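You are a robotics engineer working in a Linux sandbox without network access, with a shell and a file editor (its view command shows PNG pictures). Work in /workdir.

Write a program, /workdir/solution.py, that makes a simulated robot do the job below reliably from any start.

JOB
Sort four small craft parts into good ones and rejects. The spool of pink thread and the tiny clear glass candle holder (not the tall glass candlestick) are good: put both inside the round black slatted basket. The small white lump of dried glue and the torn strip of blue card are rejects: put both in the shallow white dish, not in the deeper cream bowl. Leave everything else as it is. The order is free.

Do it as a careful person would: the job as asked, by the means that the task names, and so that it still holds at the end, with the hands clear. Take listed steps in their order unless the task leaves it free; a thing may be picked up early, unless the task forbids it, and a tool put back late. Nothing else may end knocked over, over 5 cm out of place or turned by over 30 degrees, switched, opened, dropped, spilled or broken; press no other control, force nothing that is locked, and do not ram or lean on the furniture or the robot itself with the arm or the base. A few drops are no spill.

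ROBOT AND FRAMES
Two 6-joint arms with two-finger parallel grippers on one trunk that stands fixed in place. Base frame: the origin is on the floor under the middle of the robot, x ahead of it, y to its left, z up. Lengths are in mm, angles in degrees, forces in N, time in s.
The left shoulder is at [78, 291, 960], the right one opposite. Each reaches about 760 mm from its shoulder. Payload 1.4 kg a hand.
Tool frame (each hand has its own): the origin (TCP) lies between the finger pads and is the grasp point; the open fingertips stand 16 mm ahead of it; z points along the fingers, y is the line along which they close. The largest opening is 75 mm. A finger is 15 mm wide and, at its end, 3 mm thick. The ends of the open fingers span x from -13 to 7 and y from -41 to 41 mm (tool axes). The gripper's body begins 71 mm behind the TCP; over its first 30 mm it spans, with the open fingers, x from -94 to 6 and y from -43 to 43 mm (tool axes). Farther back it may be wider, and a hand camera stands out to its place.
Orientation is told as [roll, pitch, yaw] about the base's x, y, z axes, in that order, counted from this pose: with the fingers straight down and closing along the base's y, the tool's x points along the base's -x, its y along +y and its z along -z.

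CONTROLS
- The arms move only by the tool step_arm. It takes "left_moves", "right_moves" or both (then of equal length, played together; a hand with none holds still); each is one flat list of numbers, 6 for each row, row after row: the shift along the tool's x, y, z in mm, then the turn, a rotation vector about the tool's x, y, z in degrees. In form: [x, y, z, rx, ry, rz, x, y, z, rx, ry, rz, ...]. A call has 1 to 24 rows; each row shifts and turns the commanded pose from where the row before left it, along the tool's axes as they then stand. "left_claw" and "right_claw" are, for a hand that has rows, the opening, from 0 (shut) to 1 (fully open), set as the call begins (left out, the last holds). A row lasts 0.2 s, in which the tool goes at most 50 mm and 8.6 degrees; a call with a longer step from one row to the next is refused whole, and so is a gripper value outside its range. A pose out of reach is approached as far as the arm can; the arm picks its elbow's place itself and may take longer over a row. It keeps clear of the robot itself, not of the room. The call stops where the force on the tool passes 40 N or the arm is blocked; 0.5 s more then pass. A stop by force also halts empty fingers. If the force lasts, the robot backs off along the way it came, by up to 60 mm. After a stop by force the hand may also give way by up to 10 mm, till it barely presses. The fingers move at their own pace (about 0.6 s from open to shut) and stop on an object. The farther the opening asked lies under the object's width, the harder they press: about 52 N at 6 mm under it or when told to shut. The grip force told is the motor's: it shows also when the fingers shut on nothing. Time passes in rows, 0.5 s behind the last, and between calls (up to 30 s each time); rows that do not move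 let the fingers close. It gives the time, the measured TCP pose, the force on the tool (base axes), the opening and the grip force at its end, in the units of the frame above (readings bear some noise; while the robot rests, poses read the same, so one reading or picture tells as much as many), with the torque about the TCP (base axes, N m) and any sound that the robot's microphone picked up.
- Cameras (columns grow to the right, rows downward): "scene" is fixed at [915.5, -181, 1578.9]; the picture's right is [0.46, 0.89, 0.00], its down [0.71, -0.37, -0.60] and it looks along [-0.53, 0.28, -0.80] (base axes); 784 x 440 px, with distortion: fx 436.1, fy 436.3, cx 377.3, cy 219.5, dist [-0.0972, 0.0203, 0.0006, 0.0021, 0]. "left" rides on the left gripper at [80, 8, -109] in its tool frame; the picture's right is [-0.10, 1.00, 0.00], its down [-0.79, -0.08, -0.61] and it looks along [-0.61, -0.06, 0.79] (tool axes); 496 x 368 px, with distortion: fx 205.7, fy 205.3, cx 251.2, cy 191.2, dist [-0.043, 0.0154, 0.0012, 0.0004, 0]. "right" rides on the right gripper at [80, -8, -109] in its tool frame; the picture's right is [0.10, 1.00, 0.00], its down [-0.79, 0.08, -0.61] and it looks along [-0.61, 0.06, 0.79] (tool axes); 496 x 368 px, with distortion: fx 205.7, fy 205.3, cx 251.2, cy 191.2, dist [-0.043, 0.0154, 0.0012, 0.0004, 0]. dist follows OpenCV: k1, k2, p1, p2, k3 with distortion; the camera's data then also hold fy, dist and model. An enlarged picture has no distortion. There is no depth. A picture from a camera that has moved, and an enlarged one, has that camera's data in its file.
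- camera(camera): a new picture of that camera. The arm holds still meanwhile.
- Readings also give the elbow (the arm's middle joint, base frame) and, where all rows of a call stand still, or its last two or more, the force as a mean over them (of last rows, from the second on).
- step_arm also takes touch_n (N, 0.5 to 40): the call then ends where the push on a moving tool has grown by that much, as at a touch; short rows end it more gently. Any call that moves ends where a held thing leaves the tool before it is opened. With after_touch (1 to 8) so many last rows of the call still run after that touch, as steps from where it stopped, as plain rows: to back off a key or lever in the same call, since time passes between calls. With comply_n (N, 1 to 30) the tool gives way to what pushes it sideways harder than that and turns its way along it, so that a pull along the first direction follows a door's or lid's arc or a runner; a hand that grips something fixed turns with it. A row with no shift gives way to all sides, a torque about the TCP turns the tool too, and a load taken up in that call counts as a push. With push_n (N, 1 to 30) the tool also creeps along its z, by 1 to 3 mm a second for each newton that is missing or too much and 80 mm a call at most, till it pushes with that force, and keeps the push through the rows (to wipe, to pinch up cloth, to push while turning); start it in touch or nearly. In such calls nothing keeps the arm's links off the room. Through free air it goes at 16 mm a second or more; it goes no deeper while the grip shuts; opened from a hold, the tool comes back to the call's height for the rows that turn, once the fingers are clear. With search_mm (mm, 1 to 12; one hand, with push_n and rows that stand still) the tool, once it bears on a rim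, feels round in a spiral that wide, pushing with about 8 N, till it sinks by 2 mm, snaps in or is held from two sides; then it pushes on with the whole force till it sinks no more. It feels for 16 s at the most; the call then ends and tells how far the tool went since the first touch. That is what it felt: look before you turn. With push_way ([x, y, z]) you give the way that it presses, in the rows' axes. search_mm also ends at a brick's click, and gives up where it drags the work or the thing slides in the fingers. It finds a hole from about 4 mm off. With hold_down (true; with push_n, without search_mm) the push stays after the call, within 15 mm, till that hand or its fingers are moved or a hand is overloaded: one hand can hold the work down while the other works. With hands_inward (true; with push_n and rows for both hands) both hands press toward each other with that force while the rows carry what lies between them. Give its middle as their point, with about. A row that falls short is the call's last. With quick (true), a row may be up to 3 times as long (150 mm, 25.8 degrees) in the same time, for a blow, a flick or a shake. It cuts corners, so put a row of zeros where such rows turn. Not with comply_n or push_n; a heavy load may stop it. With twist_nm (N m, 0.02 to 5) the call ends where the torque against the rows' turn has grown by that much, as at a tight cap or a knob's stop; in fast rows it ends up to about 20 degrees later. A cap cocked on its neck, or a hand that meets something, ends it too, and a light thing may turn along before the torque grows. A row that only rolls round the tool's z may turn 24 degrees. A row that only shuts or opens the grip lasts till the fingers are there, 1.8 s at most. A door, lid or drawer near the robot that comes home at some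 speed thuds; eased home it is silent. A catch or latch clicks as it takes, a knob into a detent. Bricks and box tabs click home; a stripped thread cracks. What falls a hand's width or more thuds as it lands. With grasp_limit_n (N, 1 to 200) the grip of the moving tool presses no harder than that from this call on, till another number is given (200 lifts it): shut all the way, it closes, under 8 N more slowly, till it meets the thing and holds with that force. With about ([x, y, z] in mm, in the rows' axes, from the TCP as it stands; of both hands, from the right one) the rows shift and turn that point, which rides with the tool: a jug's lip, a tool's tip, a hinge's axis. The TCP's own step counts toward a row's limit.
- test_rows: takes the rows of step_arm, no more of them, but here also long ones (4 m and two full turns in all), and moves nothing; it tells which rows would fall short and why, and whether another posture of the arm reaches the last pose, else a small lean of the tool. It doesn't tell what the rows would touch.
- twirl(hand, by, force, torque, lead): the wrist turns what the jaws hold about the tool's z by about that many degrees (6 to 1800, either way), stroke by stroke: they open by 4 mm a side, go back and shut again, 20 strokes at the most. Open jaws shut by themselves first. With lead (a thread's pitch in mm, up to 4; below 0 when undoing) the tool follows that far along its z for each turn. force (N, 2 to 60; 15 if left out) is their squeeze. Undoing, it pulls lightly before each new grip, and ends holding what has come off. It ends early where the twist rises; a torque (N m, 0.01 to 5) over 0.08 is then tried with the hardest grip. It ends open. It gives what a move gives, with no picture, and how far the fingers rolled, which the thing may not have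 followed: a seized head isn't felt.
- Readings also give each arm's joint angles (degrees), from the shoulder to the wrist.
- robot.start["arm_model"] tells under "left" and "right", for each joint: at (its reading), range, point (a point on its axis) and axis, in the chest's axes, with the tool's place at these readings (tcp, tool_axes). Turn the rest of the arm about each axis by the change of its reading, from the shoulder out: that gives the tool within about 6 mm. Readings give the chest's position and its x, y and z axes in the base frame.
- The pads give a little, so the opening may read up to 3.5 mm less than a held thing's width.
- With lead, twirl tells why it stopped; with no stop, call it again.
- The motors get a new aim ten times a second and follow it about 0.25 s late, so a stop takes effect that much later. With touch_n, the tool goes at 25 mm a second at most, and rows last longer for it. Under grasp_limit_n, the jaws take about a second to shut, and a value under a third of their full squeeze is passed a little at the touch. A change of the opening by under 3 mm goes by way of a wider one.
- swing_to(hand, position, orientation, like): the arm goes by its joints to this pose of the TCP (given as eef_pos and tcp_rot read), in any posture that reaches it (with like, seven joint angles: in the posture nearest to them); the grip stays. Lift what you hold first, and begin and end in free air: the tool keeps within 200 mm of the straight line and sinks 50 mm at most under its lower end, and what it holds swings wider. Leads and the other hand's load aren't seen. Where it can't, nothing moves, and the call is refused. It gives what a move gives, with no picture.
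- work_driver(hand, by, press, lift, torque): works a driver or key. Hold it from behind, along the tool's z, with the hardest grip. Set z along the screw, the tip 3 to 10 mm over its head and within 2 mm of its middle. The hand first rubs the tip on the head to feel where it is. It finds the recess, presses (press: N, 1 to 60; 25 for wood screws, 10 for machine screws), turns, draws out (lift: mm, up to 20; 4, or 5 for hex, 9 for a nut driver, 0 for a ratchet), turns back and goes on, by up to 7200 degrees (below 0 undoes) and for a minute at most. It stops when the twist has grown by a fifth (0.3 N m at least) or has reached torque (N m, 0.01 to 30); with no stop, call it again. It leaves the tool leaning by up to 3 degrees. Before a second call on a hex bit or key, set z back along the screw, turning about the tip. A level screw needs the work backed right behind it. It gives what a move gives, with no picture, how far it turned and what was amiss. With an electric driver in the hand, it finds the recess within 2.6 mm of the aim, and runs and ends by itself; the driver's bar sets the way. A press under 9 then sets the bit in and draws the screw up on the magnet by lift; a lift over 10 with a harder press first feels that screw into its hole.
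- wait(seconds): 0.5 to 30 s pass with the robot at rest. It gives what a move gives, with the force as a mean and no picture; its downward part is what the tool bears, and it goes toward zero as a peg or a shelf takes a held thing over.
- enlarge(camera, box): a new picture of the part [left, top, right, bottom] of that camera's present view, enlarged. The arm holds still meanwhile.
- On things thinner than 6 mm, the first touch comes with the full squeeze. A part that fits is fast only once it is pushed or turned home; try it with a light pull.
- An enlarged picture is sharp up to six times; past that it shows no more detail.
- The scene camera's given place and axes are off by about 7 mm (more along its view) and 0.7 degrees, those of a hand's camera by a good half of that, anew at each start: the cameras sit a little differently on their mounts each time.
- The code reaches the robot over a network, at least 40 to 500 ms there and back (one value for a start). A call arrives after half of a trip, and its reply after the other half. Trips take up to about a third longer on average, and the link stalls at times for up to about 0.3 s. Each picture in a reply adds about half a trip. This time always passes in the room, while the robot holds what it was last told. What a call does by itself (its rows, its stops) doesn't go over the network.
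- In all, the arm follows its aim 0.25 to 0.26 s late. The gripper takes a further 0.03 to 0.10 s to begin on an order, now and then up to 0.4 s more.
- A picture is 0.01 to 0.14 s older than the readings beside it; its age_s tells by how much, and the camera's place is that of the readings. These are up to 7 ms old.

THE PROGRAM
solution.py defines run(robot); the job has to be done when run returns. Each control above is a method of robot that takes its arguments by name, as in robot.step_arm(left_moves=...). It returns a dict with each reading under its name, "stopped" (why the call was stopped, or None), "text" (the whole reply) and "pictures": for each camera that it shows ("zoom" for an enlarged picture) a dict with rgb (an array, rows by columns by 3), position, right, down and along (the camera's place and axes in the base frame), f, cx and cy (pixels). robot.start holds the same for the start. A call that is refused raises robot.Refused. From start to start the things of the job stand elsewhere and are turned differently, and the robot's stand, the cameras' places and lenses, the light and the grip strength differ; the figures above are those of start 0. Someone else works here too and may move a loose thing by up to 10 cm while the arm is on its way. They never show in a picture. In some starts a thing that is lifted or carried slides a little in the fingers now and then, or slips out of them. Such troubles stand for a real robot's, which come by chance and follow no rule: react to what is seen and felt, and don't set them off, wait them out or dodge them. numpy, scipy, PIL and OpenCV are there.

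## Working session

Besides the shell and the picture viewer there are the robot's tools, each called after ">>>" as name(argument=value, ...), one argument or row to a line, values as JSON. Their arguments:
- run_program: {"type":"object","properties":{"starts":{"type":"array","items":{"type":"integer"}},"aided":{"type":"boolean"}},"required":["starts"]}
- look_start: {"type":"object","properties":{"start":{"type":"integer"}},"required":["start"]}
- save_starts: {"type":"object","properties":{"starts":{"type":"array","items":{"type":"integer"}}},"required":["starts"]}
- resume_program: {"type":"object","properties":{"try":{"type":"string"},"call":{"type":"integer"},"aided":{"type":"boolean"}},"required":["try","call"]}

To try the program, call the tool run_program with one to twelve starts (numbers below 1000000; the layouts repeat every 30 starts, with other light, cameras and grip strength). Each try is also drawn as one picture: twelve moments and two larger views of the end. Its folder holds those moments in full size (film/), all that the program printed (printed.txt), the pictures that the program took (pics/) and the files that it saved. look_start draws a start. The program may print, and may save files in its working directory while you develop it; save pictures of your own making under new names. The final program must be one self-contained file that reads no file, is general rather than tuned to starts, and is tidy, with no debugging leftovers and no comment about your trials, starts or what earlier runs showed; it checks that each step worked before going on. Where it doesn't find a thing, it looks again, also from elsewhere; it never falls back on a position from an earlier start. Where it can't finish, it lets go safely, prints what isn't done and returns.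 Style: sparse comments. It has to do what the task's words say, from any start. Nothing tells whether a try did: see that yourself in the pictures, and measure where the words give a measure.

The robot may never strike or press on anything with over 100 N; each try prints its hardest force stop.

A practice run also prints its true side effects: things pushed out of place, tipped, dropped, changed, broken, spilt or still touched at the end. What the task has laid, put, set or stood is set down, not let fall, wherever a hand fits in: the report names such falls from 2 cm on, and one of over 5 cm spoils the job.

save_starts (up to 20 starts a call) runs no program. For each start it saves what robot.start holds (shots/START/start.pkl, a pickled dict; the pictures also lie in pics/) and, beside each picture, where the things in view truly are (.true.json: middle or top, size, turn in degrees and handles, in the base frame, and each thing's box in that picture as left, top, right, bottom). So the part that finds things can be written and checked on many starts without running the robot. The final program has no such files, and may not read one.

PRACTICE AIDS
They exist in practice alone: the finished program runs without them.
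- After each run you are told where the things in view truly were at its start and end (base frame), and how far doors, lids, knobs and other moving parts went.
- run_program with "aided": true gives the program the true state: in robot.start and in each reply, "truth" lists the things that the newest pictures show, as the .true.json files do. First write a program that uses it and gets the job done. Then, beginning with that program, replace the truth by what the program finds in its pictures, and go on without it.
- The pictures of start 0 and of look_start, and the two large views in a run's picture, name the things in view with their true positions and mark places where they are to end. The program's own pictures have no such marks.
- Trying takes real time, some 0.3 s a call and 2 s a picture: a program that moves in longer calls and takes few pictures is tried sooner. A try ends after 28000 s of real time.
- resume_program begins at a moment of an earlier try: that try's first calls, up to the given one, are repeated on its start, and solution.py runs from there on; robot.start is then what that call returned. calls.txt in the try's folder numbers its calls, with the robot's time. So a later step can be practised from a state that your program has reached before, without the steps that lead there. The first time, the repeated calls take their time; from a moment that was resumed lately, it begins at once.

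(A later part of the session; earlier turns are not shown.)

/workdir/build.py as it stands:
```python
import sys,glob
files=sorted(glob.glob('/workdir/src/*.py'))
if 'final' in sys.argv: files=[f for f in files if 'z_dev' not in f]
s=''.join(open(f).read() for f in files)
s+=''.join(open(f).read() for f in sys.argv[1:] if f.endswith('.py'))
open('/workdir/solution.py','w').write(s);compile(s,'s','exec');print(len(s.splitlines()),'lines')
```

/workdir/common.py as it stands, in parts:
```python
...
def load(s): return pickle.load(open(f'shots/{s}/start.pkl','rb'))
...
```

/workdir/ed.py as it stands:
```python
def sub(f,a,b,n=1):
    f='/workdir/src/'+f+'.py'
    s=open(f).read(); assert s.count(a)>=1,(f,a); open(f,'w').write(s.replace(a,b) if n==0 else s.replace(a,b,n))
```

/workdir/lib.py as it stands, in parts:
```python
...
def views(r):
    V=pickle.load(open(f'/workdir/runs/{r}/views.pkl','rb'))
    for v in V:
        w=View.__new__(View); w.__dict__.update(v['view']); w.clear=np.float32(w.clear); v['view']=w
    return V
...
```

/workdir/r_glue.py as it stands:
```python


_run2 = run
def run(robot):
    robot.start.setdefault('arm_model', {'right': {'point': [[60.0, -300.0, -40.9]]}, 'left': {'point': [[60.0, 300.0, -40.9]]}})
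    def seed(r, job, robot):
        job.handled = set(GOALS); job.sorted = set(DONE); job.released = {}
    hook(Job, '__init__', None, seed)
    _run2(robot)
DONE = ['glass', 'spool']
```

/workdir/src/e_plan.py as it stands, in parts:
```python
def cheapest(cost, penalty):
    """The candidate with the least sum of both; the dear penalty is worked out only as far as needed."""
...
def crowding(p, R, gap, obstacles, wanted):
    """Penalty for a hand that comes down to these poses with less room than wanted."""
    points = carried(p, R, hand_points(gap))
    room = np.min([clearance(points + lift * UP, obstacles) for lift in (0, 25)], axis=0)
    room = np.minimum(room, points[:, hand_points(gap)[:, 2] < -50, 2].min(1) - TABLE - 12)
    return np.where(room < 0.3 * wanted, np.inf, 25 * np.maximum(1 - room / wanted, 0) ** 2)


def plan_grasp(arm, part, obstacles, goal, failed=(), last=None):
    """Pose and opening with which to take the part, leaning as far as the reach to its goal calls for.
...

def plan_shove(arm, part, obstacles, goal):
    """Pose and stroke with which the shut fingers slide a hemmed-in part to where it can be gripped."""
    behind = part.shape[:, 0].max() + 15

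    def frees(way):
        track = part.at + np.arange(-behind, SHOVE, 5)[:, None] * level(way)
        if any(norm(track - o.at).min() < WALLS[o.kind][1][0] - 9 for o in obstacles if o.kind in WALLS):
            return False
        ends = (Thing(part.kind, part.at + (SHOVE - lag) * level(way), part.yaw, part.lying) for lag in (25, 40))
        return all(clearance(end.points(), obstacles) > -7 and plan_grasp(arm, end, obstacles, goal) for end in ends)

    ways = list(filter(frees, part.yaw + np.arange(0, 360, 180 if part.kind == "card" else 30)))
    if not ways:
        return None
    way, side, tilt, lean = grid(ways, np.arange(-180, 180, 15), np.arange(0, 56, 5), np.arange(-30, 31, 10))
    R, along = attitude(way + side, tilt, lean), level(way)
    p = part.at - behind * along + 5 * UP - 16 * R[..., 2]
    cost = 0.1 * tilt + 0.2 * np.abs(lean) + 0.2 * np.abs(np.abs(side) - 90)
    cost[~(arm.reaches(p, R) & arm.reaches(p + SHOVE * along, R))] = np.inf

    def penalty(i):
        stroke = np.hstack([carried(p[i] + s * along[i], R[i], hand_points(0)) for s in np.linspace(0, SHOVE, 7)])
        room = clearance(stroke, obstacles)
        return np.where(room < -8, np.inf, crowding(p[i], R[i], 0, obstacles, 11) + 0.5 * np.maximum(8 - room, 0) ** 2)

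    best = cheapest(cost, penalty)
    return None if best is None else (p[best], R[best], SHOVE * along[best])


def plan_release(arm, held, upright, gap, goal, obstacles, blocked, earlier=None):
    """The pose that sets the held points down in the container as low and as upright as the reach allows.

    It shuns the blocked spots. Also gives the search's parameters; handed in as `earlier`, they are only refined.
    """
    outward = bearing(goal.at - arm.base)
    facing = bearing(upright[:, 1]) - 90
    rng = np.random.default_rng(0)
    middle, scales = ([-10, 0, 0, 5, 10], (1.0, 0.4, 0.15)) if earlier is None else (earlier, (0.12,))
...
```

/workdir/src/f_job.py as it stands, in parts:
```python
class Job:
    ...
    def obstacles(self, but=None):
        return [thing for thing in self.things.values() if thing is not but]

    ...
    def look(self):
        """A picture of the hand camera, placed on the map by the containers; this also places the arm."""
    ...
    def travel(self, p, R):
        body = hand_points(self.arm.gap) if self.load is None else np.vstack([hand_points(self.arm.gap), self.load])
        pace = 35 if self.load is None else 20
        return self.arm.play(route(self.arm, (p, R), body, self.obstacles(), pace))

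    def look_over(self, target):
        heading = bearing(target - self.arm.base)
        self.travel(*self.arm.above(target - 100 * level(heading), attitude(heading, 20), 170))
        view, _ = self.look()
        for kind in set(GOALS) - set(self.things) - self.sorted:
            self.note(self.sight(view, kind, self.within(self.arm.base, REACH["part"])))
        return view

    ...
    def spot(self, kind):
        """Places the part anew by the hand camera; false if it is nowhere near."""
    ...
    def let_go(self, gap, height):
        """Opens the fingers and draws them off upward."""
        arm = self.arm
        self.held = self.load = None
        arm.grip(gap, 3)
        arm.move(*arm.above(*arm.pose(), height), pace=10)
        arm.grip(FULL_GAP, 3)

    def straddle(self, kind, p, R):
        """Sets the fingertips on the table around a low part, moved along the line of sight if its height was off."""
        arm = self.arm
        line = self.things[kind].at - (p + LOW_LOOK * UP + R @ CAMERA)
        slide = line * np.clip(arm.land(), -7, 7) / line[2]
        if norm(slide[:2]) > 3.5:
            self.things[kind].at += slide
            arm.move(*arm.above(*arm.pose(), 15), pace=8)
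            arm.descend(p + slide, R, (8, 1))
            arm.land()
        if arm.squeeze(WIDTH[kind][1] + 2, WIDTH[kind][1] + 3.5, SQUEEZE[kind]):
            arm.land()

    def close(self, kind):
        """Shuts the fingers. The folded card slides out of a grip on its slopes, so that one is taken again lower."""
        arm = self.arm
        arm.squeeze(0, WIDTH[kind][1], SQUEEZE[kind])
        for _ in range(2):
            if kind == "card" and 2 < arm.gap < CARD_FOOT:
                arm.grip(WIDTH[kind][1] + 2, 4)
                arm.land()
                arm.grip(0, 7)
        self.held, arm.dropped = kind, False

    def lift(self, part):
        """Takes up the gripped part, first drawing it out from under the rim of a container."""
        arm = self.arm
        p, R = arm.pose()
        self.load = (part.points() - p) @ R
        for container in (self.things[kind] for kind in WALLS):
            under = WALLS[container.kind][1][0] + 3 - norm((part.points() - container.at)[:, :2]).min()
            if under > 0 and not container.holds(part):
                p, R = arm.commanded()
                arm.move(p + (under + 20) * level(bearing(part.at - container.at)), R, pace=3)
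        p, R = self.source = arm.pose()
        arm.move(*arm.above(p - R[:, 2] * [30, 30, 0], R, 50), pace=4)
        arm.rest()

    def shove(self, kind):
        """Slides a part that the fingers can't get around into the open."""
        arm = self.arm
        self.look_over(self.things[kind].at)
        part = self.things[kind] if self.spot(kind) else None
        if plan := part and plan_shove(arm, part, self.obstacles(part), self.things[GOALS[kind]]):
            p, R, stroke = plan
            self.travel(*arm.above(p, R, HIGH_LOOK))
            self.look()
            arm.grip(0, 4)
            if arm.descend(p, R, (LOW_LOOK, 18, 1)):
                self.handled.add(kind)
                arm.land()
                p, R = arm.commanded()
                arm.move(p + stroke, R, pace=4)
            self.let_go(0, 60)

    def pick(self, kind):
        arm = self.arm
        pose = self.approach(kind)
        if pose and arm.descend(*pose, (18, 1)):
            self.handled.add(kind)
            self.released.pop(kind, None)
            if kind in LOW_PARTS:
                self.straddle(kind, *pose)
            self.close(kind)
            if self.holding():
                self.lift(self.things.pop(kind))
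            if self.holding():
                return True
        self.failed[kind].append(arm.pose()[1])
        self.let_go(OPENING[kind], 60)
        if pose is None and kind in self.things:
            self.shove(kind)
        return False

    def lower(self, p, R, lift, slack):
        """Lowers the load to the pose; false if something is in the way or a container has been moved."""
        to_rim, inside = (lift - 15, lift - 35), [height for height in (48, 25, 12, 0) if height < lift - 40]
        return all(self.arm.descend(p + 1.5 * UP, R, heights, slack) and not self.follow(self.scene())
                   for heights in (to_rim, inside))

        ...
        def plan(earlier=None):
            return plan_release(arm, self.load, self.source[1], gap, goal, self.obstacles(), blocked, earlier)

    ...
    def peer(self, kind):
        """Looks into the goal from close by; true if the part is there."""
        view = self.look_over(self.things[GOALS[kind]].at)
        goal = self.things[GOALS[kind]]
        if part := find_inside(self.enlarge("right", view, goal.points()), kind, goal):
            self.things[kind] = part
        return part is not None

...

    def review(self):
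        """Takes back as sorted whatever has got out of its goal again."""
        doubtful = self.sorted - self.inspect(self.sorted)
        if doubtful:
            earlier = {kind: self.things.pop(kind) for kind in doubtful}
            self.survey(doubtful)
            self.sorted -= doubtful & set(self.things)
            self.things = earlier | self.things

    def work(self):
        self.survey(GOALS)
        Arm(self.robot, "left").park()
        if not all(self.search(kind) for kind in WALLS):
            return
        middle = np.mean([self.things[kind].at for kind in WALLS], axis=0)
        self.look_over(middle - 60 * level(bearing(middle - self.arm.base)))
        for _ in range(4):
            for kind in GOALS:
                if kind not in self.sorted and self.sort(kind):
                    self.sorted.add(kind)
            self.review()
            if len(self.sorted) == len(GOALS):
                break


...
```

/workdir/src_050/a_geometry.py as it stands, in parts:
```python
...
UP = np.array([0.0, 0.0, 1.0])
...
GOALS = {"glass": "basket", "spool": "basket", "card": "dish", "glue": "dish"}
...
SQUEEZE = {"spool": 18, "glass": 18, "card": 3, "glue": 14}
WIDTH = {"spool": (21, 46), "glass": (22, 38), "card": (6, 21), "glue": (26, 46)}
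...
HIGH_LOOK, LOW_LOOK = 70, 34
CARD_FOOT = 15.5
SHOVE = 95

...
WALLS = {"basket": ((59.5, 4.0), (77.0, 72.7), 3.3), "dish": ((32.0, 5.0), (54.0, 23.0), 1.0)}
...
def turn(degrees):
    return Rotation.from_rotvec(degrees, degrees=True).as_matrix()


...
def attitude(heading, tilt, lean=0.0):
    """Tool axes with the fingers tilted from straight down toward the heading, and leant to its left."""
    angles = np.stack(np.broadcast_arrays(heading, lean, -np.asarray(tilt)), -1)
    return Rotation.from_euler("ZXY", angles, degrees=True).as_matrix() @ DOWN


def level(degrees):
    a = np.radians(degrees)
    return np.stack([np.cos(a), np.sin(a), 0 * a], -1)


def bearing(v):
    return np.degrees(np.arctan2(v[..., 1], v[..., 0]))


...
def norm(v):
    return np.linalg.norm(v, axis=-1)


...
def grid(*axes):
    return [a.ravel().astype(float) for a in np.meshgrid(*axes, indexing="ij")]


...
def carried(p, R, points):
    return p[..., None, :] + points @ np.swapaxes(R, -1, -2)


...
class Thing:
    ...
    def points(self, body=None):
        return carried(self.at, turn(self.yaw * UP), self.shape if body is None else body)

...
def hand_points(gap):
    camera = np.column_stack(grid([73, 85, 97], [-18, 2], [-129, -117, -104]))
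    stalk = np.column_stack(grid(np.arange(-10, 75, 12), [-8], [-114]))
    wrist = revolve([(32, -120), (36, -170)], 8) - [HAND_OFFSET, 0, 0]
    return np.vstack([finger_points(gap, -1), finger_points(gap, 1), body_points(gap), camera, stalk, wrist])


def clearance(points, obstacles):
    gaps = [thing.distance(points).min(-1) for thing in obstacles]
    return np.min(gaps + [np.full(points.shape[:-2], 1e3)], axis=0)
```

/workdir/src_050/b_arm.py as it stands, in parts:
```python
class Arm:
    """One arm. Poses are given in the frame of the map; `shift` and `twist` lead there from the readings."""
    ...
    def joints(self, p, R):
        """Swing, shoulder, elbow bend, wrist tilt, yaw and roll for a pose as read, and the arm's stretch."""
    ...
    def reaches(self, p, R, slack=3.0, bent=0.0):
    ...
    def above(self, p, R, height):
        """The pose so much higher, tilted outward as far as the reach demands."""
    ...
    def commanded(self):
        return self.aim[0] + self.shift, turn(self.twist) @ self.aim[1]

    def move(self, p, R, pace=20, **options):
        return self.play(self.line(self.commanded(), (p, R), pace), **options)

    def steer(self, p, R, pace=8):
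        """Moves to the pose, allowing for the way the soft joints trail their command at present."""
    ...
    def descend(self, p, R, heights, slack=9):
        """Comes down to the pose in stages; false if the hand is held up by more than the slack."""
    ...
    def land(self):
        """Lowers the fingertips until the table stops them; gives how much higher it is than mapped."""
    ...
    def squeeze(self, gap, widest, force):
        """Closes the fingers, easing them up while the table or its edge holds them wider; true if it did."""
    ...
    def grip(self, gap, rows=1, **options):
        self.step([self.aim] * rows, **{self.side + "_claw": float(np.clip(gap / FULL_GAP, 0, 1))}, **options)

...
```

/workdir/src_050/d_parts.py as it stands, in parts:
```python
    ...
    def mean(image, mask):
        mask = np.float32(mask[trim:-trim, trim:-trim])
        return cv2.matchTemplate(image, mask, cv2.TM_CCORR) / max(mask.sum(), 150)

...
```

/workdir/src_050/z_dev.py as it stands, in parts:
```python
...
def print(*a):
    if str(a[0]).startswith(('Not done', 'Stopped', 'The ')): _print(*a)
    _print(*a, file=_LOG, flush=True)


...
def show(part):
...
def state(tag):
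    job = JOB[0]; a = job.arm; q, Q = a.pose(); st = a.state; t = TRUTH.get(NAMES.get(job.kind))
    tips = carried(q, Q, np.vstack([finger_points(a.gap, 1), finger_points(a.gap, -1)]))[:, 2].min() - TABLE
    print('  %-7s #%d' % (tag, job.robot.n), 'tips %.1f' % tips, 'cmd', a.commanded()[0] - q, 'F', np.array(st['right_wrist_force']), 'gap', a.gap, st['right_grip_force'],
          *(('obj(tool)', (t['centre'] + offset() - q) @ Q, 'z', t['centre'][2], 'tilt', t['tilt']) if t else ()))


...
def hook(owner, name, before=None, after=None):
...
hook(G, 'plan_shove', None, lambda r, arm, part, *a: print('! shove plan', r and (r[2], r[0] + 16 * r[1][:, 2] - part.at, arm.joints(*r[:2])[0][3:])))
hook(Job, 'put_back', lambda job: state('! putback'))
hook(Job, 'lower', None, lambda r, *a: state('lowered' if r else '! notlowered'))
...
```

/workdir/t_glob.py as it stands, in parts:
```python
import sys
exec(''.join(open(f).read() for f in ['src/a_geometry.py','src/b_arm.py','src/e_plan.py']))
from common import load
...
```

```bash
cd /workdir && for d in runs/019_start0 runs/019_start24; do ls $d | tr '\n' ' '; cat $d/dev.txt | grep -v -e sight -e look -e plan -e spot| cut -c1-230 | head -24; done; tail -42 runs/019_start0/solution.py | cut -c1-200
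```

```text
calls.txt dev.txt film film.png pics printed.txt solution.py views.pkl SURVEY []
OVER [558.3  19.9 750. ]
  MOVED torn card scrap [452.0, -44.0, 759.0] [502.0, -92.0, 759.0] call 9
  down    #17 tips -0.3 cmd [ -3.2  -1.9 -11.1] F [ 0.4 -0.9  5.3] gap 42.0 0.0 obj(tool) [  8.4 -68.5   5.5] z 759.0 tilt 0
  shut    #18 tips -0.5 cmd [ -5.5  -2.3 -11. ] F [ 0.2 -0.9  3.5] gap 0.0 40.0 obj(tool) [  9.9 -66.9   5.4] z 759.0 tilt 0
T f2 to0 tilt19 lean0.0 Fz5.3 LOST 0.0/40.0/z5/t0 0.0/40.0/z5/t0 0.0/39.9/z6/t0 0.0/40.0/z12/t0 0.0/40.6/z23/t0 0.0/40.3/z36/t0
  down    #32 tips -0.7 cmd [ -1.6  -2.  -12.2] F [-2.2  0.2  3.2] gap 42.4 0.1 obj(tool) [-0.1  0.1  8.4] z 759.0 tilt 0
  shut    #33 tips -0.9 cmd [ -5.9  -2.  -12.1] F [-3.4 -1.1  2.4] gap 16.8 6.9 obj(tool) [ 2.2 -0.   7.4] z 759.0 tilt 3
  MOVED torn card scrap [505.0, -94.0, 759.0] [493.0, -99.0, 760.0] call 35
  MOVED torn card scrap [493.0, -99.0, 760.0] [493.0, -99.0, 772.0] call 36
  MOVED torn card scrap [493.0, -99.0, 772.0] [501.0, -96.0, 789.0] call 37
  MOVED torn card scrap [501.0, -96.0, 789.0] [503.0, -93.0, 792.0] call 38
  MOVED torn card scrap [503.0, -93.0, 792.0] [504.0, -94.0, 801.0] call 39
T f3 to0 tilt20 lean0.2 Fz3.2 OK   16.8/6.9/z7/t3 16.8/6.9/z7/t3 16.8/7.2/z8/t3 16.6/6.0/z8/t3 16.6/5.8/z8/t3 16.6/6.1/z8/t6
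  MOVED torn card scrap [504.0, -94.0, 801.0] [504.0, -94.0, 778.0] call 41
  MOVED torn card scrap [504.0, -94.0, 778.0] [506.0, -93.0, 762.0] call 42
  MOVED torn card scrap [507.0, -96.0, 759.0] [501.0, -99.0, 766.0] call 55
  MOVED torn card scrap [501.0, -99.0, 766.0] [501.0, -99.0, 777.0] call 56
  MOVED torn card scrap [501.0, -99.0, 777.0] [505.0, -97.0, 790.0] call 57
  MOVED torn card scrap [507.0, -95.0, 792.0] [508.0, -95.0, 802.0] call 59
T f5 to15 tilt19 lean0.5 Fz2.8 OK   17.0/6.4/z8/t0 17.0/6.4/z8/t0 17.0/6.6/z8/t1 17.0/6.7/z8/t2 17.0/6.4/z8/t2 17.0/6.2/z8/t1
  MOVED torn card scrap [508.0, -95.0, 802.0] [506.0, -96.0, 777.0] call 61
  MOVED torn card scrap [506.0, -96.0, 777.0] [514.0, -93.0, 764.0] call 62
  MOVED torn card scrap [514.0, -93.0, 764.0] [510.0, -94.0, 759.0] call 63
calls.txt dev.txt film film.png pics printed.txt solution.py views.pkl SURVEY []
OVER [659.  -33.5 750. ]
  down    #15 tips 2.8 cmd [  2.3   2.5 -14.4] F [-1.2  0.   4.4] gap 42.2 0.0 obj(tool) [-1.4  0.4 13.6] z 759.0 tilt 0
  MOVED torn card scrap [595.0, -64.0, 759.0] [597.0, -71.0, 761.0] call 16
  shut    #16 tips 2.3 cmd [ -4.9   0.4 -13.9] F [0.3 0.1 3.7] gap 17.3 6.0 obj(tool) [ 4.7 -6.2  7.3] z 761.0 tilt 4
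  MOVED torn card scrap [597.0, -71.0, 761.0] [592.0, -73.0, 761.0] call 18
  MOVED torn card scrap [592.0, -73.0, 761.0] [588.0, -74.0, 769.0] call 19
  MOVED torn card scrap [588.0, -74.0, 769.0] [593.0, -72.0, 791.0] call 20
  MOVED torn card scrap [593.0, -72.0, 791.0] [596.0, -70.0, 797.0] call 21
  MOVED torn card scrap [596.0, -70.0, 797.0] [598.0, -70.0, 806.0] call 22
T f2 to0 tilt29 lean-0.1 Fz4.4 OK   17.3/6.0/z7/t4 17.3/6.0/z7/t4 17.3/6.6/z8/t4 17.3/6.4/z8/t4 17.3/5.8/z8/t4 17.3/6.2/z8/t4
  MOVED torn card scrap [598.0, -70.0, 805.0] [597.0, -71.0, 782.0] call 24
  MOVED torn card scrap [597.0, -71.0, 782.0] [598.0, -70.0, 763.0] call 25
  MOVED torn card scrap [598.0, -70.0, 763.0] [598.0, -69.0, 759.0] call 26
  down    #34 tips 2.8 cmd [ -2.5  -0.8 -14.3] F [-3.7 -0.9  3.4] gap 42.5 0.1 obj(tool) [ 1.3  0.4 12.1] z 759.0 tilt 0
  MOVED torn card scrap [598.0, -69.0, 759.0] [600.0, -75.0, 760.0] call 35
  shut    #35 tips 2.3 cmd [ -5.7  -0.2 -13.8] F [-7.  -2.4  2.9] gap 17.7 7.0 obj(tool) [ 3.4 -4.2  9.3] z 760.0 tilt 3
  MOVED torn card scrap [600.0, -75.0, 760.0] [594.0, -78.0, 761.0] call 37
  MOVED torn card scrap [594.0, -78.0, 761.0] [590.0, -79.0, 768.0] call 38
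  MOVED torn card scrap [590.0, -79.0, 768.0] [596.0, -76.0, 787.0] call 39
  MOVED torn card scrap [596.0, -76.0, 787.0] [600.0, -74.0, 796.0] call 40
  MOVED torn card scrap [600.0, -74.0, 796.0] [602.0, -75.0, 808.0] call 41
T f3 to0 tilt29 lean-0.1 Fz3.4 OK   17.7/7.0/z9/t3 17.7/7.0/z9/t3 17.7/7.5/z10/t3 17.7/7.4/z10/t4 17.7/7.6/z11/t4 17.3/6.8/z9/t3
  MOVED torn card scrap [602.0, -75.0, 808.0] [599.0, -77.0, 778.0] call 43
    part = self.things['card'] = Thing('card', t['centre'] + offset(), t['yaw'])
    p, R, gap = plan_grasp(arm, part, self.obstacles(part), self.things['dish'])
    if tilt is not None:
        R2 = attitude(bearing(R[:, 1]) - 90, tilt); p2 = part.at + 5 * UP - 11 * R2[:, 2]
        p2[2] = TABLE + 1 - carried(np.zeros(3), R2, finger_points(gap, 1))[:, 2].min()
        if arm.reaches(p2, R2): p, R = p2, R2
    self.travel(*arm.above(p, R, 50))
    if not hasattr(self, 'n') or self.n % 4 == 0: self.look()
    self.n = getattr(self, 'n', 0) + 1
    arm.grip(gap); arm.descend(p, R, (25, 12, 1)); arm.land()
    def rel():
        q, Q = arm.pose(); t = TRUTH[NAMES['card']]
        return '%.1f/%.1f/z%.0f/t%d' % (arm.gap, arm.state['right_grip_force'], (t['centre'] + offset() - q) @ Q[:, 2], t['tilt'])
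    Fz = arm.state['right_wrist_force'][2]; lean = np.degrees(np.arcsin(arm.pose()[1][2, 1]))
    arm.grip(target, 8, grasp_limit_n=force); out = [rel()]
    arm.ease(21); out.append(rel())
    src = arm.pose()
    for i in range(3):
        c = arm.commanded(); arm.move(c[0] + 12 * UP, c[1], pace=4); out.append(rel())
    arm.move(*arm.above(*src, 40)); c = arm.commanded()
    ok = arm.gap > 4 and arm.move(c[0], turn(18 * level(bearing(c[0] - arm.base) - 90)) @ c[1]) and arm.move(*c)
    arm.step([arm.aim] * 15); out.append(rel())
    ok = TRUTH[NAMES['card']]['centre'][2] > 768
    print('T f%g to%d tilt%d lean%.1f Fz%.1f' % (force, target, np.degrees(np.arccos(-R[2, 2])), lean, Fz), 'OK  ' if ok else 'LOST', *out)
    if ok: arm.descend(*src, (18, 1))
    arm.grip(42, 3); arm.move(*arm.above(*arm.pose(), 50))
    return True


def _work(self):
    self.survey([])
    Arm(self.robot, "left").park()
    self.search('dish')
    middle = np.mean([self.things[kind].at for kind in WALLS], axis=0)
    self.look_over(middle - 60 * level(bearing(middle - self.arm.base)))
    self.kind = 'card'
    for k in ('glass', 'spool', 'glue'): self.things[k] = Thing(k, TRUTH[NAMES[k]]['centre'] + offset())
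    for cfg in CFGS:
        if not _trial(self, *cfg): break
    self.sorted = set(GOALS)
Job.work = _work
CFGS = [(2, 0, None), (3, 0, None), (5, 15, None), (5, 0, None), (9, 15, None), (9, 0, None)] * 3
```

```bash
cd /workdir && for d in runs/019_start*; do echo $d; grep '^T ' $d/dev.txt | awk '{print $2,$3,$4,$6,$7,$8,$9,$12,$13}' | cut -c1-130; done
```

```text
runs/019_start0
f2 to0 tilt19 Fz5.3 LOST 0.0/40.0/z5/t0 0.0/40.0/z5/t0 0.0/40.6/z23/t0 0.0/40.3/z36/t0
f3 to0 tilt20 Fz3.2 OK 16.8/6.9/z7/t3 16.8/6.9/z7/t3 16.6/5.8/z8/t3 16.6/6.1/z8/t6
f5 to15 tilt19 Fz2.8 OK 17.0/6.4/z8/t0 17.0/6.4/z8/t0 17.0/6.4/z8/t2 17.0/6.2/z8/t1
f5 to0 tilt20 Fz3.9 OK 17.0/5.8/z8/t2 17.0/5.8/z8/t2 17.0/6.3/z9/t3 17.0/5.7/z8/t2
f9 to15 tilt20 Fz4.6 OK 16.8/9.9/z8/t2 16.8/9.9/z8/t2 16.8/9.8/z9/t3 16.8/9.6/z8/t2
f9 to0 tilt20 Fz2.5 LOST 16.0/6.1/z9/t0 16.0/6.1/z9/t0 0.0/0.5/z23/t0 0.0/0.5/z37/t0
f2 to0 tilt20 Fz5.7 OK 16.0/5.5/z9/t0 16.0/5.5/z9/t0 14.5/1.9/z11/t1 14.5/1.8/z12/t2
f3 to0 tilt20 Fz2.3 OK 16.4/5.1/z9/t0 16.4/5.1/z9/t0 16.0/3.1/z11/t1 16.0/2.7/z10/t1
f5 to15 tilt20 Fz4.8 OK 15.8/4.2/z9/t0 15.8/4.2/z9/t0 15.5/3.3/z11/t1 15.5/2.9/z10/t2
f5 to0 tilt20 Fz4.6 OK 16.8/6.0/z8/t2 16.8/6.0/z8/t2 16.6/5.0/z9/t4 16.6/5.0/z8/t6
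f9 to15 tilt20 Fz3.8 OK 17.0/8.1/z8/t1 17.0/8.1/z8/t1 17.0/7.6/z9/t3 17.0/7.4/z8/t1
f9 to0 tilt20 Fz4.8 OK 16.6/7.5/z8/t3 16.6/7.5/z8/t3 16.4/6.5/z10/t3 16.4/7.1/z9/t5
f2 to0 tilt20 Fz3.4 OK 16.8/5.3/z9/t2 16.8/5.3/z9/t2 16.8/5.5/z10/t2 16.8/4.9/z10/t3
f3 to0 tilt20 Fz2.8 OK 16.8/6.2/z8/t2 16.8/6.2/z8/t2 16.6/5.2/z10/t6 16.6/5.4/z9/t5
runs/019_start24
f2 to0 tilt29 Fz4.4 OK 17.3/6.0/z7/t4 17.3/6.0/z7/t4 17.3/5.8/z8/t4 17.3/6.2/z8/t4
f3 to0 tilt29 Fz3.4 OK 17.7/7.0/z9/t3 17.7/7.0/z9/t3 17.7/7.6/z11/t4 17.3/6.8/z9/t3
f5 to15 tilt29 Fz2.6 LOST 15.3/2.6/z11/t0 15.3/2.6/z11/t0 15.3/3.5/z13/t1 14.6/0.1/z52/t0
f5 to0 tilt35 Fz3.7 OK 17.0/7.1/z9/t2 17.0/7.1/z9/t2 17.0/7.3/z10/t3 17.0/7.1/z9/t3
f9 to15 tilt35 Fz4.2 OK 16.0/5.7/z11/t0 16.0/5.7/z11/t0 15.6/5.2/z11/t1 15.6/5.1/z10/t1
f9 to0 tilt35 Fz4.0 OK 16.7/12.5/z10/t5 16.7/12.5/z10/t5 16.7/12.7/z10/t5 16.7/13.1/z10/t5
f2 to0 tilt34 Fz1.5 OK 17.0/6.7/z9/t9 17.0/6.7/z9/t9 17.0/6.4/z9/t9 17.0/6.7/z9/t9
f3 to0 tilt35 Fz6.3 OK 16.7/6.2/z10/t5 16.7/6.2/z10/t5 16.7/6.2/z11/t6 16.7/6.2/z10/t6
f5 to15 tilt34 Fz4.9 OK 16.0/4.3/z13/t0 16.0/4.3/z13/t0 16.0/3.2/z14/t0 16.0/3.1/z13/t3
f5 to0 tilt34 Fz4.1 OK 17.0/7.1/z12/t1 17.0/7.1/z12/t1 17.0/7.5/z12/t2 17.0/6.9/z12/t2
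f9 to15 tilt34 Fz4.2 OK 16.3/9.8/z12/t4 16.3/9.8/z12/t4 16.3/9.5/z13/t4 16.3/9.7/z12/t4
f9 to0 tilt35 Fz3.6 OK 16.7/7.6/z12/t3 16.7/7.6/z12/t3 16.7/7.0/z12/t4 16.3/6.8/z12/t4
f2 to0 tilt35 Fz2.2 OK 16.3/5.3/z11/t7 16.3/5.3/z11/t7 16.3/4.5/z11/t7 16.0/2.5/z12/t13
f3 to0 tilt35 Fz2.6 OK 17.0/6.8/z11/t1 17.0/6.8/z11/t1 17.0/6.7/z11/t2 16.7/4.5/z13/t5
f5 to15 tilt34 Fz2.8 LOST 16.7/7.6/z11/t3 16.7/7.6/z11/t3 16.7/7.4/z11/t3 16.0/0.0/z37/t0
f5 to0 tilt34 Fz4.4 LOST 16.7/9.6/z12/t4 16.7/9.6/z12/t4 16.7/9.4/z12/t4 0.0/0.0/z40/t0
f9 to15 tilt35 Fz4.4 OK 16.7/12.8/z11/t2 16.7/12.8/z11/t2 16.7/12.2/z11/t4 16.7/12.5/z11/t3
f9 to0 tilt35 Fz3.4 OK 17.0/12.6/z10/t5 17.0/12.6/z10/t5 16.7/12.4/z10/t6 16.7/12.9/z10/t5
runs/019_start27
f2 to0 tilt20 Fz3.4 OK 16.6/5.7/z11/t3 16.6/5.7/z11/t3 16.6/5.8/z12/t5 16.6/5.9/z12/t3
f3 to0 tilt19 Fz3.3 OK 17.2/3.6/z11/t0 17.2/3.6/z11/t0 17.2/3.3/z12/t1 17.2/3.5/z12/t1
f5 to15 tilt19 Fz3.3 OK 16.8/3.9/z12/t2 16.8/3.9/z12/t2 16.6/3.1/z14/t4 16.6/3.0/z12/t6
f5 to0 tilt19 Fz4.9 OK 17.0/6.2/z10/t2 17.0/6.2/z10/t2 17.0/6.3/z12/t1 17.0/6.4/z11/t2
f9 to15 tilt19 Fz4.4 OK 16.8/7.0/z10/t2 16.8/7.0/z10/t2 16.8/7.0/z12/t4 16.8/6.9/z11/t2
f9 to0 tilt19 Fz3.4 OK 17.0/5.3/z11/t2 17.0/5.3/z11/t2 16.4/8.1/z12/t9 15.6/5.4/z12/t12
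f2 to0 tilt19 Fz4.2 OK 17.6/1.3/z11/t1 17.6/1.3/z11/t1 17.6/1.4/z12/t3 17.4/1.7/z11/t1
f3 to0 tilt19 Fz4.4 OK 16.8/5.4/z11/t2 16.8/5.4/z11/t2 16.6/5.4/z11/t4 16.6/5.3/z11/t2
f5 to15 tilt19 Fz3.5 OK 16.0/7.5/z11/t8 16.0/7.5/z11/t8 16.0/7.5/z13/t10 16.0/7.0/z11/t8
f5 to0 tilt19 Fz3.8 OK 17.0/6.2/z11/t2 17.0/6.2/z11/t2 16.8/6.6/z11/t3 17.2/2.8/z10/t1
f9 to15 tilt19 Fz4.7 OK 16.8/9.2/z11/t1 16.8/9.2/z11/t1 16.8/8.8/z12/t3 16.8/8.2/z11/t0
f9 to0 tilt20 Fz2.9 OK 16.0/9.9/z12/t5 16.0/9.9/z12/t5 16.0/9.9/z13/t7 16.0/9.9/z11/t4
f2 to0 tilt20 Fz4.7 OK 16.8/5.4/z11/t4 16.8/5.4/z11/t4 16.8/5.7/z12/t6 17.0/2.9/z12/t5
f3 to0 tilt20 Fz3.8 OK 16.4/7.2/z12/t4 16.4/7.2/z12/t4 16.4/7.4/z13/t6 16.4/6.7/z12/t4
f5 to15 tilt20 Fz4.5 OK 17.4/4.2/z11/t1 17.4/4.2/z11/t1 17.2/4.0/z12/t1 17.2/3.7/z12/t5
f5 to0 tilt20 Fz5.0 OK 17.2/4.3/z12/t2 17.2/4.3/z12/t2 17.2/4.2/z13/t1 17.2/3.5/z12/t2
f9 to15 tilt20 Fz5.0 OK 16.4/12.6/z12/t1 16.4/12.6/z12/t1 16.0/9.3/z14/t8 16.0/8.9/z12/t6
f9 to0 tilt20 Fz3.6 OK 16.6/6.3/z12/t2 16.6/6.3/z12/t2 16.4/5.8/z13/t6 16.4/5.7/z12/t3
```

```bash
cd /workdir && cat > r_probe.py <<'E'


def run(robot):
    robot.start.setdefault('arm_model', {'right': {'point': [[60.0, -300.0, -40.9]]}})
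    arm = Arm(robot, 'right'); arm.aim = (arm.aim[0] - 9 * UP, arm.aim[1])
    def say(tag):
        s = arm.state
        print(tag, s['time'], 'z', s['right_eef_pos'][2], 'F', s['right_wrist_force'], 'gap', arm.gap, s['right_grip_force'], [(t['centre'], t['tilt']) for t in s.get('truth', []) if 'card' in t['name']])
    say('start')
    for i in range(7):
        p, R = arm.commanded(); arm.move(p + 3.5 * UP, R, pace=2); say('ease')
    p, R = arm.commanded(); arm.move(p + 40 * UP, R, pace=4); say('lift')
E
python3 build.py final r_probe.py
```

```text
1331 lines
```

>>> resume_program(
  try="058_start5016",
  call=92,
  aided=true,
)

```text
start 5016: the program ran to its end; ended at 210 s after 8 calls; force stops 0; side effects: none; picture: runs/061_start5016/film.png
truly, at the start (base frame, mm): thread spool middle [525.0, -106.0, 771.0], turned -164.0 degrees; round slatted basket middle [624.0, -33.0, 788.0], turned -45.0 degrees; small glass candle holder middle [446.0, -114.0, 764.0], turned -129.0 degrees; dried glue wad middle [279.0, 65.0, 756.0], turned -47.0 degrees; trinket dish middle [480.0, 66.0, 762.0], turned 129.0 degrees; torn card scrap middle [383.0, -44.0, 759.0], turned -26.0 degrees; ring light middle [479.0, 286.0, 955.0], turned -45.0 degrees; ring light key middle [457.0, 274.0, 772.0], slid to -0.0 (shut 0.0, open 2.0); wide glue brush middle [589.0, 139.0, 756.0], turned -41.0 degrees; brush water cup middle [561.0, 366.0, 793.0], turned -45.0 degrees; bead bowl middle [629.0, 262.0, 773.0], turned -45.0 degrees
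truly, at the end (base frame, mm): thread spool middle [607.0, -51.0, 775.0], turned -143.0 degrees; round slatted basket middle [624.0, -33.0, 788.0], turned -45.0 degrees; small glass candle holder middle [632.0, -13.0, 768.0], turned -127.0 degrees; trinket dish middle [480.0, 66.0, 762.0], turned 129.0 degrees; torn card scrap middle [378.0, -45.0, 759.0], turned -28.0 degrees; eraser middle [518.0, -196.0, 756.0], turned -45.0 degrees; glued vase middle [219.0, 613.0, 802.0], turned -45.0 degrees; wide glue brush middle [589.0, 139.0, 756.0], turned -41.0 degrees; shallow plastic tub middle [238.0, 633.0, 777.0], turned -28.0 degrees; glue dish middle [105.0, 719.0, 763.0], turned -26.0 degrees; ring light key middle [457.0, 274.0, 772.0], slid to -0.0 (shut 0.0, open 2.0); silver glitter jar lid middle [97.0, 834.0, 866.0], turned -45.0 degrees; ring light middle [479.0, 286.0, 955.0], turned -45.0 degrees; silver glitter jar middle [97.0, 834.0, 811.0], turned -45.0 degrees; bead bowl middle [629.0, 262.0, 773.0], turned -45.0 degrees; flat glue brush middle [-49.0, 810.0, 756.0], turned -53.0 degrees
truly, parts that move: ring light key slides from 0 (shut) to 2 (open) mm: -0 at the start, -0 to -0 on the way, -0 at the end
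start 197.6 z 767.9 F [-0.2, -1.0, 5.7] gap 20.1 1.9 [([383.0, -44.0, 759.0], 0)]
ease 199.4 z 768.9 F [2.2, 0.7, 6.1] gap 15.7 18.3 [([384.0, -43.0, 759.0], 0)]
ease 200.6 z 769.1 F [-2.4, -2.6, 3.6] gap 16.1 5.7 [([384.0, -43.0, 759.0], 0)]
ease 201.8 z 769.4 F [0.7, -0.2, 2.7] gap 16.1 5.6 [([384.0, -43.0, 759.0], 0)]
ease 203.0 z 769.7 F [0.6, 0.3, -0.7] gap 15.9 5.2 [([384.0, -43.0, 759.0], 0)]
ease 204.2 z 770.2 F [-0.2, -0.8, -0.9] gap 15.8 4.1 [([382.0, -44.0, 759.0], 0)]
ease 205.4 z 770.4 F [0.7, -0.5, -2.6] gap 15.8 4.5 [([379.0, -46.0, 759.0], 1)]
ease 206.6 z 772.0 F [1.7, -0.1, -2.7] gap 15.8 4.1 [([377.0, -47.0, 760.0], 1)]
lift 209.7 z 809.9 F [5.1, 3.3, -1.2] gap 0.0 10.3 [([378.0, -45.0, 759.0], 0)]
```

```bash
cd /workdir && cp -r src src_058 && python3 - <<'E'
from ed import sub
s=open('src/e_plan.py').read()
a=s.index('def plan_shove'); b=s.index('def plan_release')
s=s[:a]+'''def plan_stroke(arm, start, shifts, obstacles):
    """Pose and shift with which the shut fingertips go from one of the starts along the shift that belongs to it."""
    way, side, tilt, lean = grid(range(len(start)), np.arange(-180, 180, 15), np.arange(0, 56, 5),
                                 np.arange(-30, 31, 10))
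    shift = shifts[way.astype(int)]
    R = attitude(bearing(shift) + side, tilt, lean)
    p = start[way.astype(int)] - 16 * R[..., 2]
    cost = 0.1 * tilt + 0.2 * np.abs(lean) + 0.2 * np.abs(np.abs(side) - 90)
    cost[~(arm.reaches(p, R) & arm.reaches(p + shift, R))] = np.inf

    def penalty(i):
        stroke = np.hstack([carried(p[i] + s * shift[i], R[i], hand_points(0)) for s in np.linspace(0, 1, 7)])
        room = clearance(stroke, obstacles)
        return np.where(room < -8, np.inf, crowding(p[i], R[i], 0, obstacles, 11) + 0.5 * np.maximum(8 - room, 0) ** 2)

    best = cheapest(cost, penalty)
    return None if best is None else (p[best], R[best], shift[best])


def plan_shove(arm, part, obstacles, goal):
    """The stroke over the table that slides a hemmed-in part to where it can be gripped."""
    behind = part.shape[:, 0].max() + 15

    def frees(way):
        track = part.at + np.arange(-behind, SHOVE, 5)[:, None] * way
        if any(norm(track - o.at).min() < WALLS[o.kind][1][0] - 9 for o in obstacles if o.kind in WALLS):
            return False
        ends = (Thing(part.kind, part.at + (SHOVE - lag) * way, part.yaw, part.lying) for lag in (25, 40))
        return all(clearance(end.points(), obstacles) > -7 and plan_grasp(arm, end, obstacles, goal) for end in ends)

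    ways = np.array(list(filter(frees, level(part.yaw + np.arange(0, 360, 180 if part.kind == "card" else 30)))))
    return plan_stroke(arm, part.at - behind * ways + 5 * UP, SHOVE * ways, obstacles) if len(ways) else None


def plan_sweep(arm, part, obstacles, goal):
    """The stroke just over the rim of the goal that brings in a part lying on it."""
    rim, top = WALLS[goal.kind][1]
    ways = level(bearing(part.at - goal.at) + np.zeros(1))
    return plan_stroke(arm, goal.at + (rim + 32) * ways + (top + 7) * UP, -58 * ways, obstacles)


'''+s[b:]
open('src/e_plan.py','w').write(s)
sub('a_geometry','CARD_FOOT = 15.5\n','CARD_FOOT = (15.5, 18.5)\n')
sub('f_job','''        if arm.squeeze(WIDTH[kind][1] + 2, WIDTH[kind][1] + 3.5, SQUEEZE[kind]):''','''        if arm.squeeze(WIDTH[kind][1] + 2, WIDTH[kind][1] + 3.5, 14):''')
s=open('src/f_job.py').read()
a=s.index('    def close(self'); b=s.index('    def lift(self')
s=s[:a]+'''    def pinch(self):
        """Shuts the fingers lightly on the card, and harder only while their drag on the table holds them back."""
        for force in SQUEEZE["card"] * np.array([1, 2, 3]):
            self.arm.grip(0, 4, grasp_limit_n=float(force))
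            if self.arm.gap < CARD_FOOT[1]:
                break

    def close(self, kind):
        """Shuts the fingers. The folded card slides out of a grip on its slopes, so that one is taken again lower."""
        arm = self.arm
        if kind == "card":
            self.pinch()
            for _ in range(2):
                if 2 < arm.gap < CARD_FOOT[0]:
                    arm.grip(WIDTH[kind][1] + 2, 4)
                    arm.land()
                    self.pinch()
        arm.squeeze(0, WIDTH[kind][1], SQUEEZE[kind])
        self.held, arm.dropped = kind, False

'''+s[b:]
a=s.index('    def shove(self'); b=s.index('    def pick(self')
s=s[:a]+'''    def reach_in(self, p, R):
        """Brings the shut fingers down to the pose; false if they are held up."""
        self.travel(*self.arm.above(p, R, HIGH_LOOK))
        self.look()
        self.arm.grip(0, 4)
        return self.arm.descend(p, R, (LOW_LOOK, 18, 1))

    def shove(self, kind):
        """Slides a part that the fingers can't get around into the open."""
        arm = self.arm
        self.look_over(self.things[kind].at)
        part = self.things[kind] if self.spot(kind) else None
        if plan := part and plan_shove(arm, part, self.obstacles(part), self.things[GOALS[kind]]):
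            if self.reach_in(*plan[:2]):
                self.handled.add(kind)
                arm.land()
                p, R = arm.commanded()
                arm.move(p + plan[2], R, pace=4)
            self.let_go(0, 60)

    def sweep(self, kind):
        """Pushes a part from the rim of its goal into it, keeping the fingertips at their height on the way."""
        part = self.things[kind]
        if plan := plan_sweep(self.arm, part, self.obstacles(part), self.things[GOALS[kind]]):
            p, R, shift = plan
            if self.reach_in(p, R):
                for share in np.arange(1, 8) / 7:
                    self.arm.steer(p + share * shift, R, pace=4)
            self.let_go(0, 60)

'''+s[b:]
open('src/f_job.py','w').write(s)
sub('f_job','''    def review(self):
''','''    def seat_card(self):
        """Brings in a card that has come to rest on the rim of the dish, or else takes it back as sorted."""
        def inside(radius):
            return norm((self.things["card"].at - self.things["dish"].at)[:2]) < radius

        if "card" not in self.sorted or inside(24):
            return
        for _ in range(2):
            if self.peer("card") and inside(24):
                return
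            self.sweep("card")
        if not (self.peer("card") and inside(34)):
            self.sorted.remove("card")
            self.released.pop("card", None)
            del self.things["card"]

    def review(self):
''')
sub('f_job','''            self.things = earlier | self.things
''','''            self.things = earlier | self.things
        self.seat_card()
''')
sub('f_job','''                    self.sorted.add(kind)
            self.review()''','''                    self.sorted.add(kind)
                    self.seat_card()
            self.review()''')
sub('z_dev',"hook(Job, 'put_back',","hook(Job, 'sweep', lambda job, k: (setattr(job, 'kind', k), print('! sweep', show(job.things[k]))), lambda r, job, *a: state('! swept'))\nhook(G, 'plan_sweep', None, lambda r, arm, *a: print('  sweep plan', r and (r[2], arm.joints(*r[:2])[0][3:])))\nhook(Arm, 'steer', None, lambda r, a, p, R, **k: k.get('pace') == 4 and state('stroke'))\nhook(Job, 'put_back',")
E
sed "s/DONE = .*/DONE = ['glass','spool']/" r_glue.py > /dev/null; python3 build.py r_glue.py
```

```text
1523 lines
```

>>> resume_program(
  try="058_start5016",
  call=206,
  aided=true,
)

```text
start 5016: the program ran to its end; ended at 562 s after 74 calls; force stops 1, the hardest at 40 N; side effects: none; picture: runs/062_start5016/film.png
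truly, at the start (base frame, mm): thread spool middle [525.0, -106.0, 771.0], turned -164.0 degrees; round slatted basket middle [624.0, -33.0, 788.0], turned -45.0 degrees; small glass candle holder middle [446.0, -114.0, 764.0], turned -129.0 degrees; dried glue wad middle [279.0, 65.0, 756.0], turned -47.0 degrees; trinket dish middle [480.0, 66.0, 762.0], turned 129.0 degrees; torn card scrap middle [383.0, -44.0, 759.0], turned -26.0 degrees; ring light middle [479.0, 286.0, 955.0], turned -45.0 degrees; ring light key middle [457.0, 274.0, 772.0], slid to -0.0 (shut 0.0, open 2.0); wide glue brush middle [589.0, 139.0, 756.0], turned -41.0 degrees; brush water cup middle [561.0, 366.0, 793.0], turned -45.0 degrees; bead bowl middle [629.0, 262.0, 773.0], turned -45.0 degrees
truly, at the end (base frame, mm): thread spool middle [607.0, -51.0, 775.0], turned -143.0 degrees; round slatted basket middle [624.0, -33.0, 788.0], turned -45.0 degrees; small glass candle holder middle [632.0, -13.0, 768.0], turned -127.0 degrees; dried glue wad middle [469.0, 48.0, 771.0], turned -51.0 degrees; trinket dish middle [480.0, 66.0, 762.0], turned 129.0 degrees; torn card scrap middle [480.0, 62.0, 769.0], turned -1.0 degrees; glued vase middle [219.0, 613.0, 802.0], turned -45.0 degrees; shallow plastic tub middle [238.0, 633.0, 777.0], turned -28.0 degrees; glue dish middle [105.0, 719.0, 763.0], turned -26.0 degrees; silver glitter jar lid middle [97.0, 834.0, 866.0], turned -45.0 degrees; silver glitter jar middle [97.0, 834.0, 811.0], turned -45.0 degrees; flat glue brush middle [-49.0, 810.0, 756.0], turned -53.0 degrees; glue bottle lid middle [24.0, 894.0, 861.0], turned 105.0 degrees; tall glass candlestick middle [190.0, 861.0, 852.0], turned -35.0 degrees; plastic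 offcut middle [23.0, 851.0, 751.0], turned -38.0 degrees; print key middle [295.0, 868.0, 1007.0], slid to -0.0 (shut 0.0, open 2.0)
truly, parts that move: ring light key slides from 0 (shut) to 2 (open) mm: -0 at the start, -0 to -0 on the way, -0 at the end; print key slides from 0 (shut) to 2 (open) mm: -0 at the start, -0 to -0 on the way, -0 at the end
```

```bash
cd /workdir && grep -v -e sight -e ' look' runs/062_start5016/dev.txt | sed '/PICK glue/,$d' | cut -c1-175
```

```text
SURVEY ['glass', 'spool', 'card', 'glue']
OVER [502.6 -21.4 750. ]
SURVEY ['card']
OVER [518.6  21.1 750. ]
OVER [ 600.8 -155.2  750. ]
OVER [ 465.6 -191.4  750. ]
OVER [395.3 -47.3 750. ]
OVER [276.2  59.9 750. ]
OVER [381.1 158.6 750. ]
OVER [657.5  44.9 750. ]
OVER [ 744.6 -154.6  750. ]
OVER [481.7  61.1 750. ]
  inside card card 0.89 at [488.  59.] yaw -4 err [6.3 5.3] eyaw -1
! peer card True
```

```bash
cd /workdir && sed -n 177,208p runs/062_start5016/calls.txt | sed 's/ s step_arm//' | tr '\n' ';'; echo; ls runs/062_start5016/pics | grep png | head -12 | tr '\n' ' '; grep -c MOVED runs/062_start5016/dev.txt; python3 - <<'E'
import pickle
V=pickle.load(open('/workdir/runs/062_start5016/views.pkl','rb'))
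for v in V[:1]+V[20:21]: print(v['call'],v['truth'].get('torn card scrap',{}).get('centre'))
E
```

```text
177 350.3;178 351.8;179 352.9;180 354.1;181 355.3;182 362.3;183 364.0;184 365.2;185 367.2;186 368.4;187 369.4;188 370.6;189 371.8;190 373.0;191 380.0;192 381.2;193 382.9;194 383.9;195 387.5;196 388.5;197 392.2;198 393.2;199 395.4;200 397.5;201 399.5;202 403.5;203 409.1;204 411.3;205 411.5 s camera;206 412.6 s enlarge;207 413.0 s camera;208 414.9 s enlarge;
249_zoom.png 250_scene.png 251_zoom.png 252_zoom.png 253_zoom.png 254_zoom.png 255_zoom.png 257_zoom.png 261_right.png 262_scene.png 263_zoom.png 264_zoom.png 1
2 [480.0, 59.0, 770.0]
34 [480.0, 59.0, 770.0]
```

```bash
cd /workdir && cat r_glue.py > r_rim.py && cat >> r_rim.py <<'E'
_pr = plan_release
def plan_release(arm, held, upright, gap, goal, obstacles, blocked, earlier=None):
    r = _pr(arm, held, upright, gap, goal, obstacles, blocked, earlier)
    if JOB[0].kind != 'card' or r is None: return r
    p, R, x = r
    R = turn((bearing(R[:, 1]) - bearing(upright[:, 1])) * UP) @ upright
    side = level(bearing(R[:, 1])) * SIDE
    pts = held @ R.T
    p = goal.at + 45 * side - pts.mean(0) * [1, 1, 0] + (27 - pts[:, 2].min()) * UP
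    return p, R, x
_sort = Job.sort
Job.sort = lambda job, kind: True if kind == 'glue' and job.things.setdefault('glue', Thing('glue', [0, 900])) else _sort(job, kind)
Job.review = lambda job: None
SIDE = -1
E
python3 build.py r_rim.py; for s in 5012 5019 5014; do python3 - <<E
L=[l.split() for l in open('/workdir/runs/058_start$s/calls.txt')]
print($s,[int(L[i][0]) for i in range(2,len(L)-1) if L[i][3]=='enlarge' and L[i-1][3]=='camera' and L[i+1][3]=='step_arm' and float(L[i+1][1])-float(L[i][1])>4.5])
E
done
```

```text
1537 lines
5012 [76, 109, 203]
5019 [42, 75, 109]
5014 [44, 81, 117]
```

>>> resume_program(
  try="058_start5016",
  call=75,
  aided=true,
)

```text
start 5016: the program ran to its end; ended at 513 s after 192 calls; force stops 0; side effects: none; picture: runs/063_start5016/film.png
truly, at the start (base frame, mm): thread spool middle [525.0, -106.0, 771.0], turned -164.0 degrees; round slatted basket middle [624.0, -33.0, 788.0], turned -45.0 degrees; small glass candle holder middle [446.0, -114.0, 764.0], turned -129.0 degrees; dried glue wad middle [279.0, 65.0, 756.0], turned -47.0 degrees; trinket dish middle [480.0, 66.0, 762.0], turned 129.0 degrees; torn card scrap middle [383.0, -44.0, 759.0], turned -26.0 degrees; ring light middle [479.0, 286.0, 955.0], turned -45.0 degrees; ring light key middle [457.0, 274.0, 772.0], slid to -0.0 (shut 0.0, open 2.0); wide glue brush middle [589.0, 139.0, 756.0], turned -41.0 degrees; brush water cup middle [561.0, 366.0, 793.0], turned -45.0 degrees; bead bowl middle [629.0, 262.0, 773.0], turned -45.0 degrees
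truly, at the end (base frame, mm): thread spool middle [607.0, -51.0, 775.0], turned -143.0 degrees; round slatted basket middle [624.0, -33.0, 788.0], turned -45.0 degrees; small glass candle holder middle [632.0, -13.0, 768.0], turned -127.0 degrees; dried glue wad middle [279.0, 65.0, 756.0], turned -47.0 degrees; trinket dish middle [479.0, 67.0, 762.0], turned 127.0 degrees; torn card scrap middle [519.0, 29.0, 771.0], turned 49.0 degrees; glued vase middle [219.0, 613.0, 802.0], turned -45.0 degrees; shallow plastic tub middle [238.0, 633.0, 777.0], turned -28.0 degrees; glue dish middle [105.0, 719.0, 763.0], turned -26.0 degrees; silver glitter jar lid middle [97.0, 834.0, 866.0], turned -45.0 degrees; silver glitter jar middle [97.0, 834.0, 811.0], turned -45.0 degrees; flat glue brush middle [-49.0, 810.0, 756.0], turned -53.0 degrees; glue bottle lid middle [24.0, 894.0, 861.0], turned 105.0 degrees; tall glass candlestick middle [190.0, 861.0, 852.0], turned -35.0 degrees; plastic offcut middle [23.0, 851.0, 751.0], turned -38.0 degrees; print key middle [295.0, 868.0, 1007.0], slid to -0.0 (shut 0.0, open 2.0)
truly, parts that move: ring light key slides from 0 (shut) to 2 (open) mm: -0 at the start, -0 to -0 on the way, -0 at the end; print key slides from 0 (shut) to 2 (open) mm: -0 at the start, -0 to -0 on the way, -0 at the end; tripod clamp jaw slides from -2 (shut) to 20 (open) mm: -0.3 at the start, -0.3 to -0.3 on the way, -0.3 at the end
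The card was let go in the dish, but could not be made out there.
Not done: the card is not in the dish.
```

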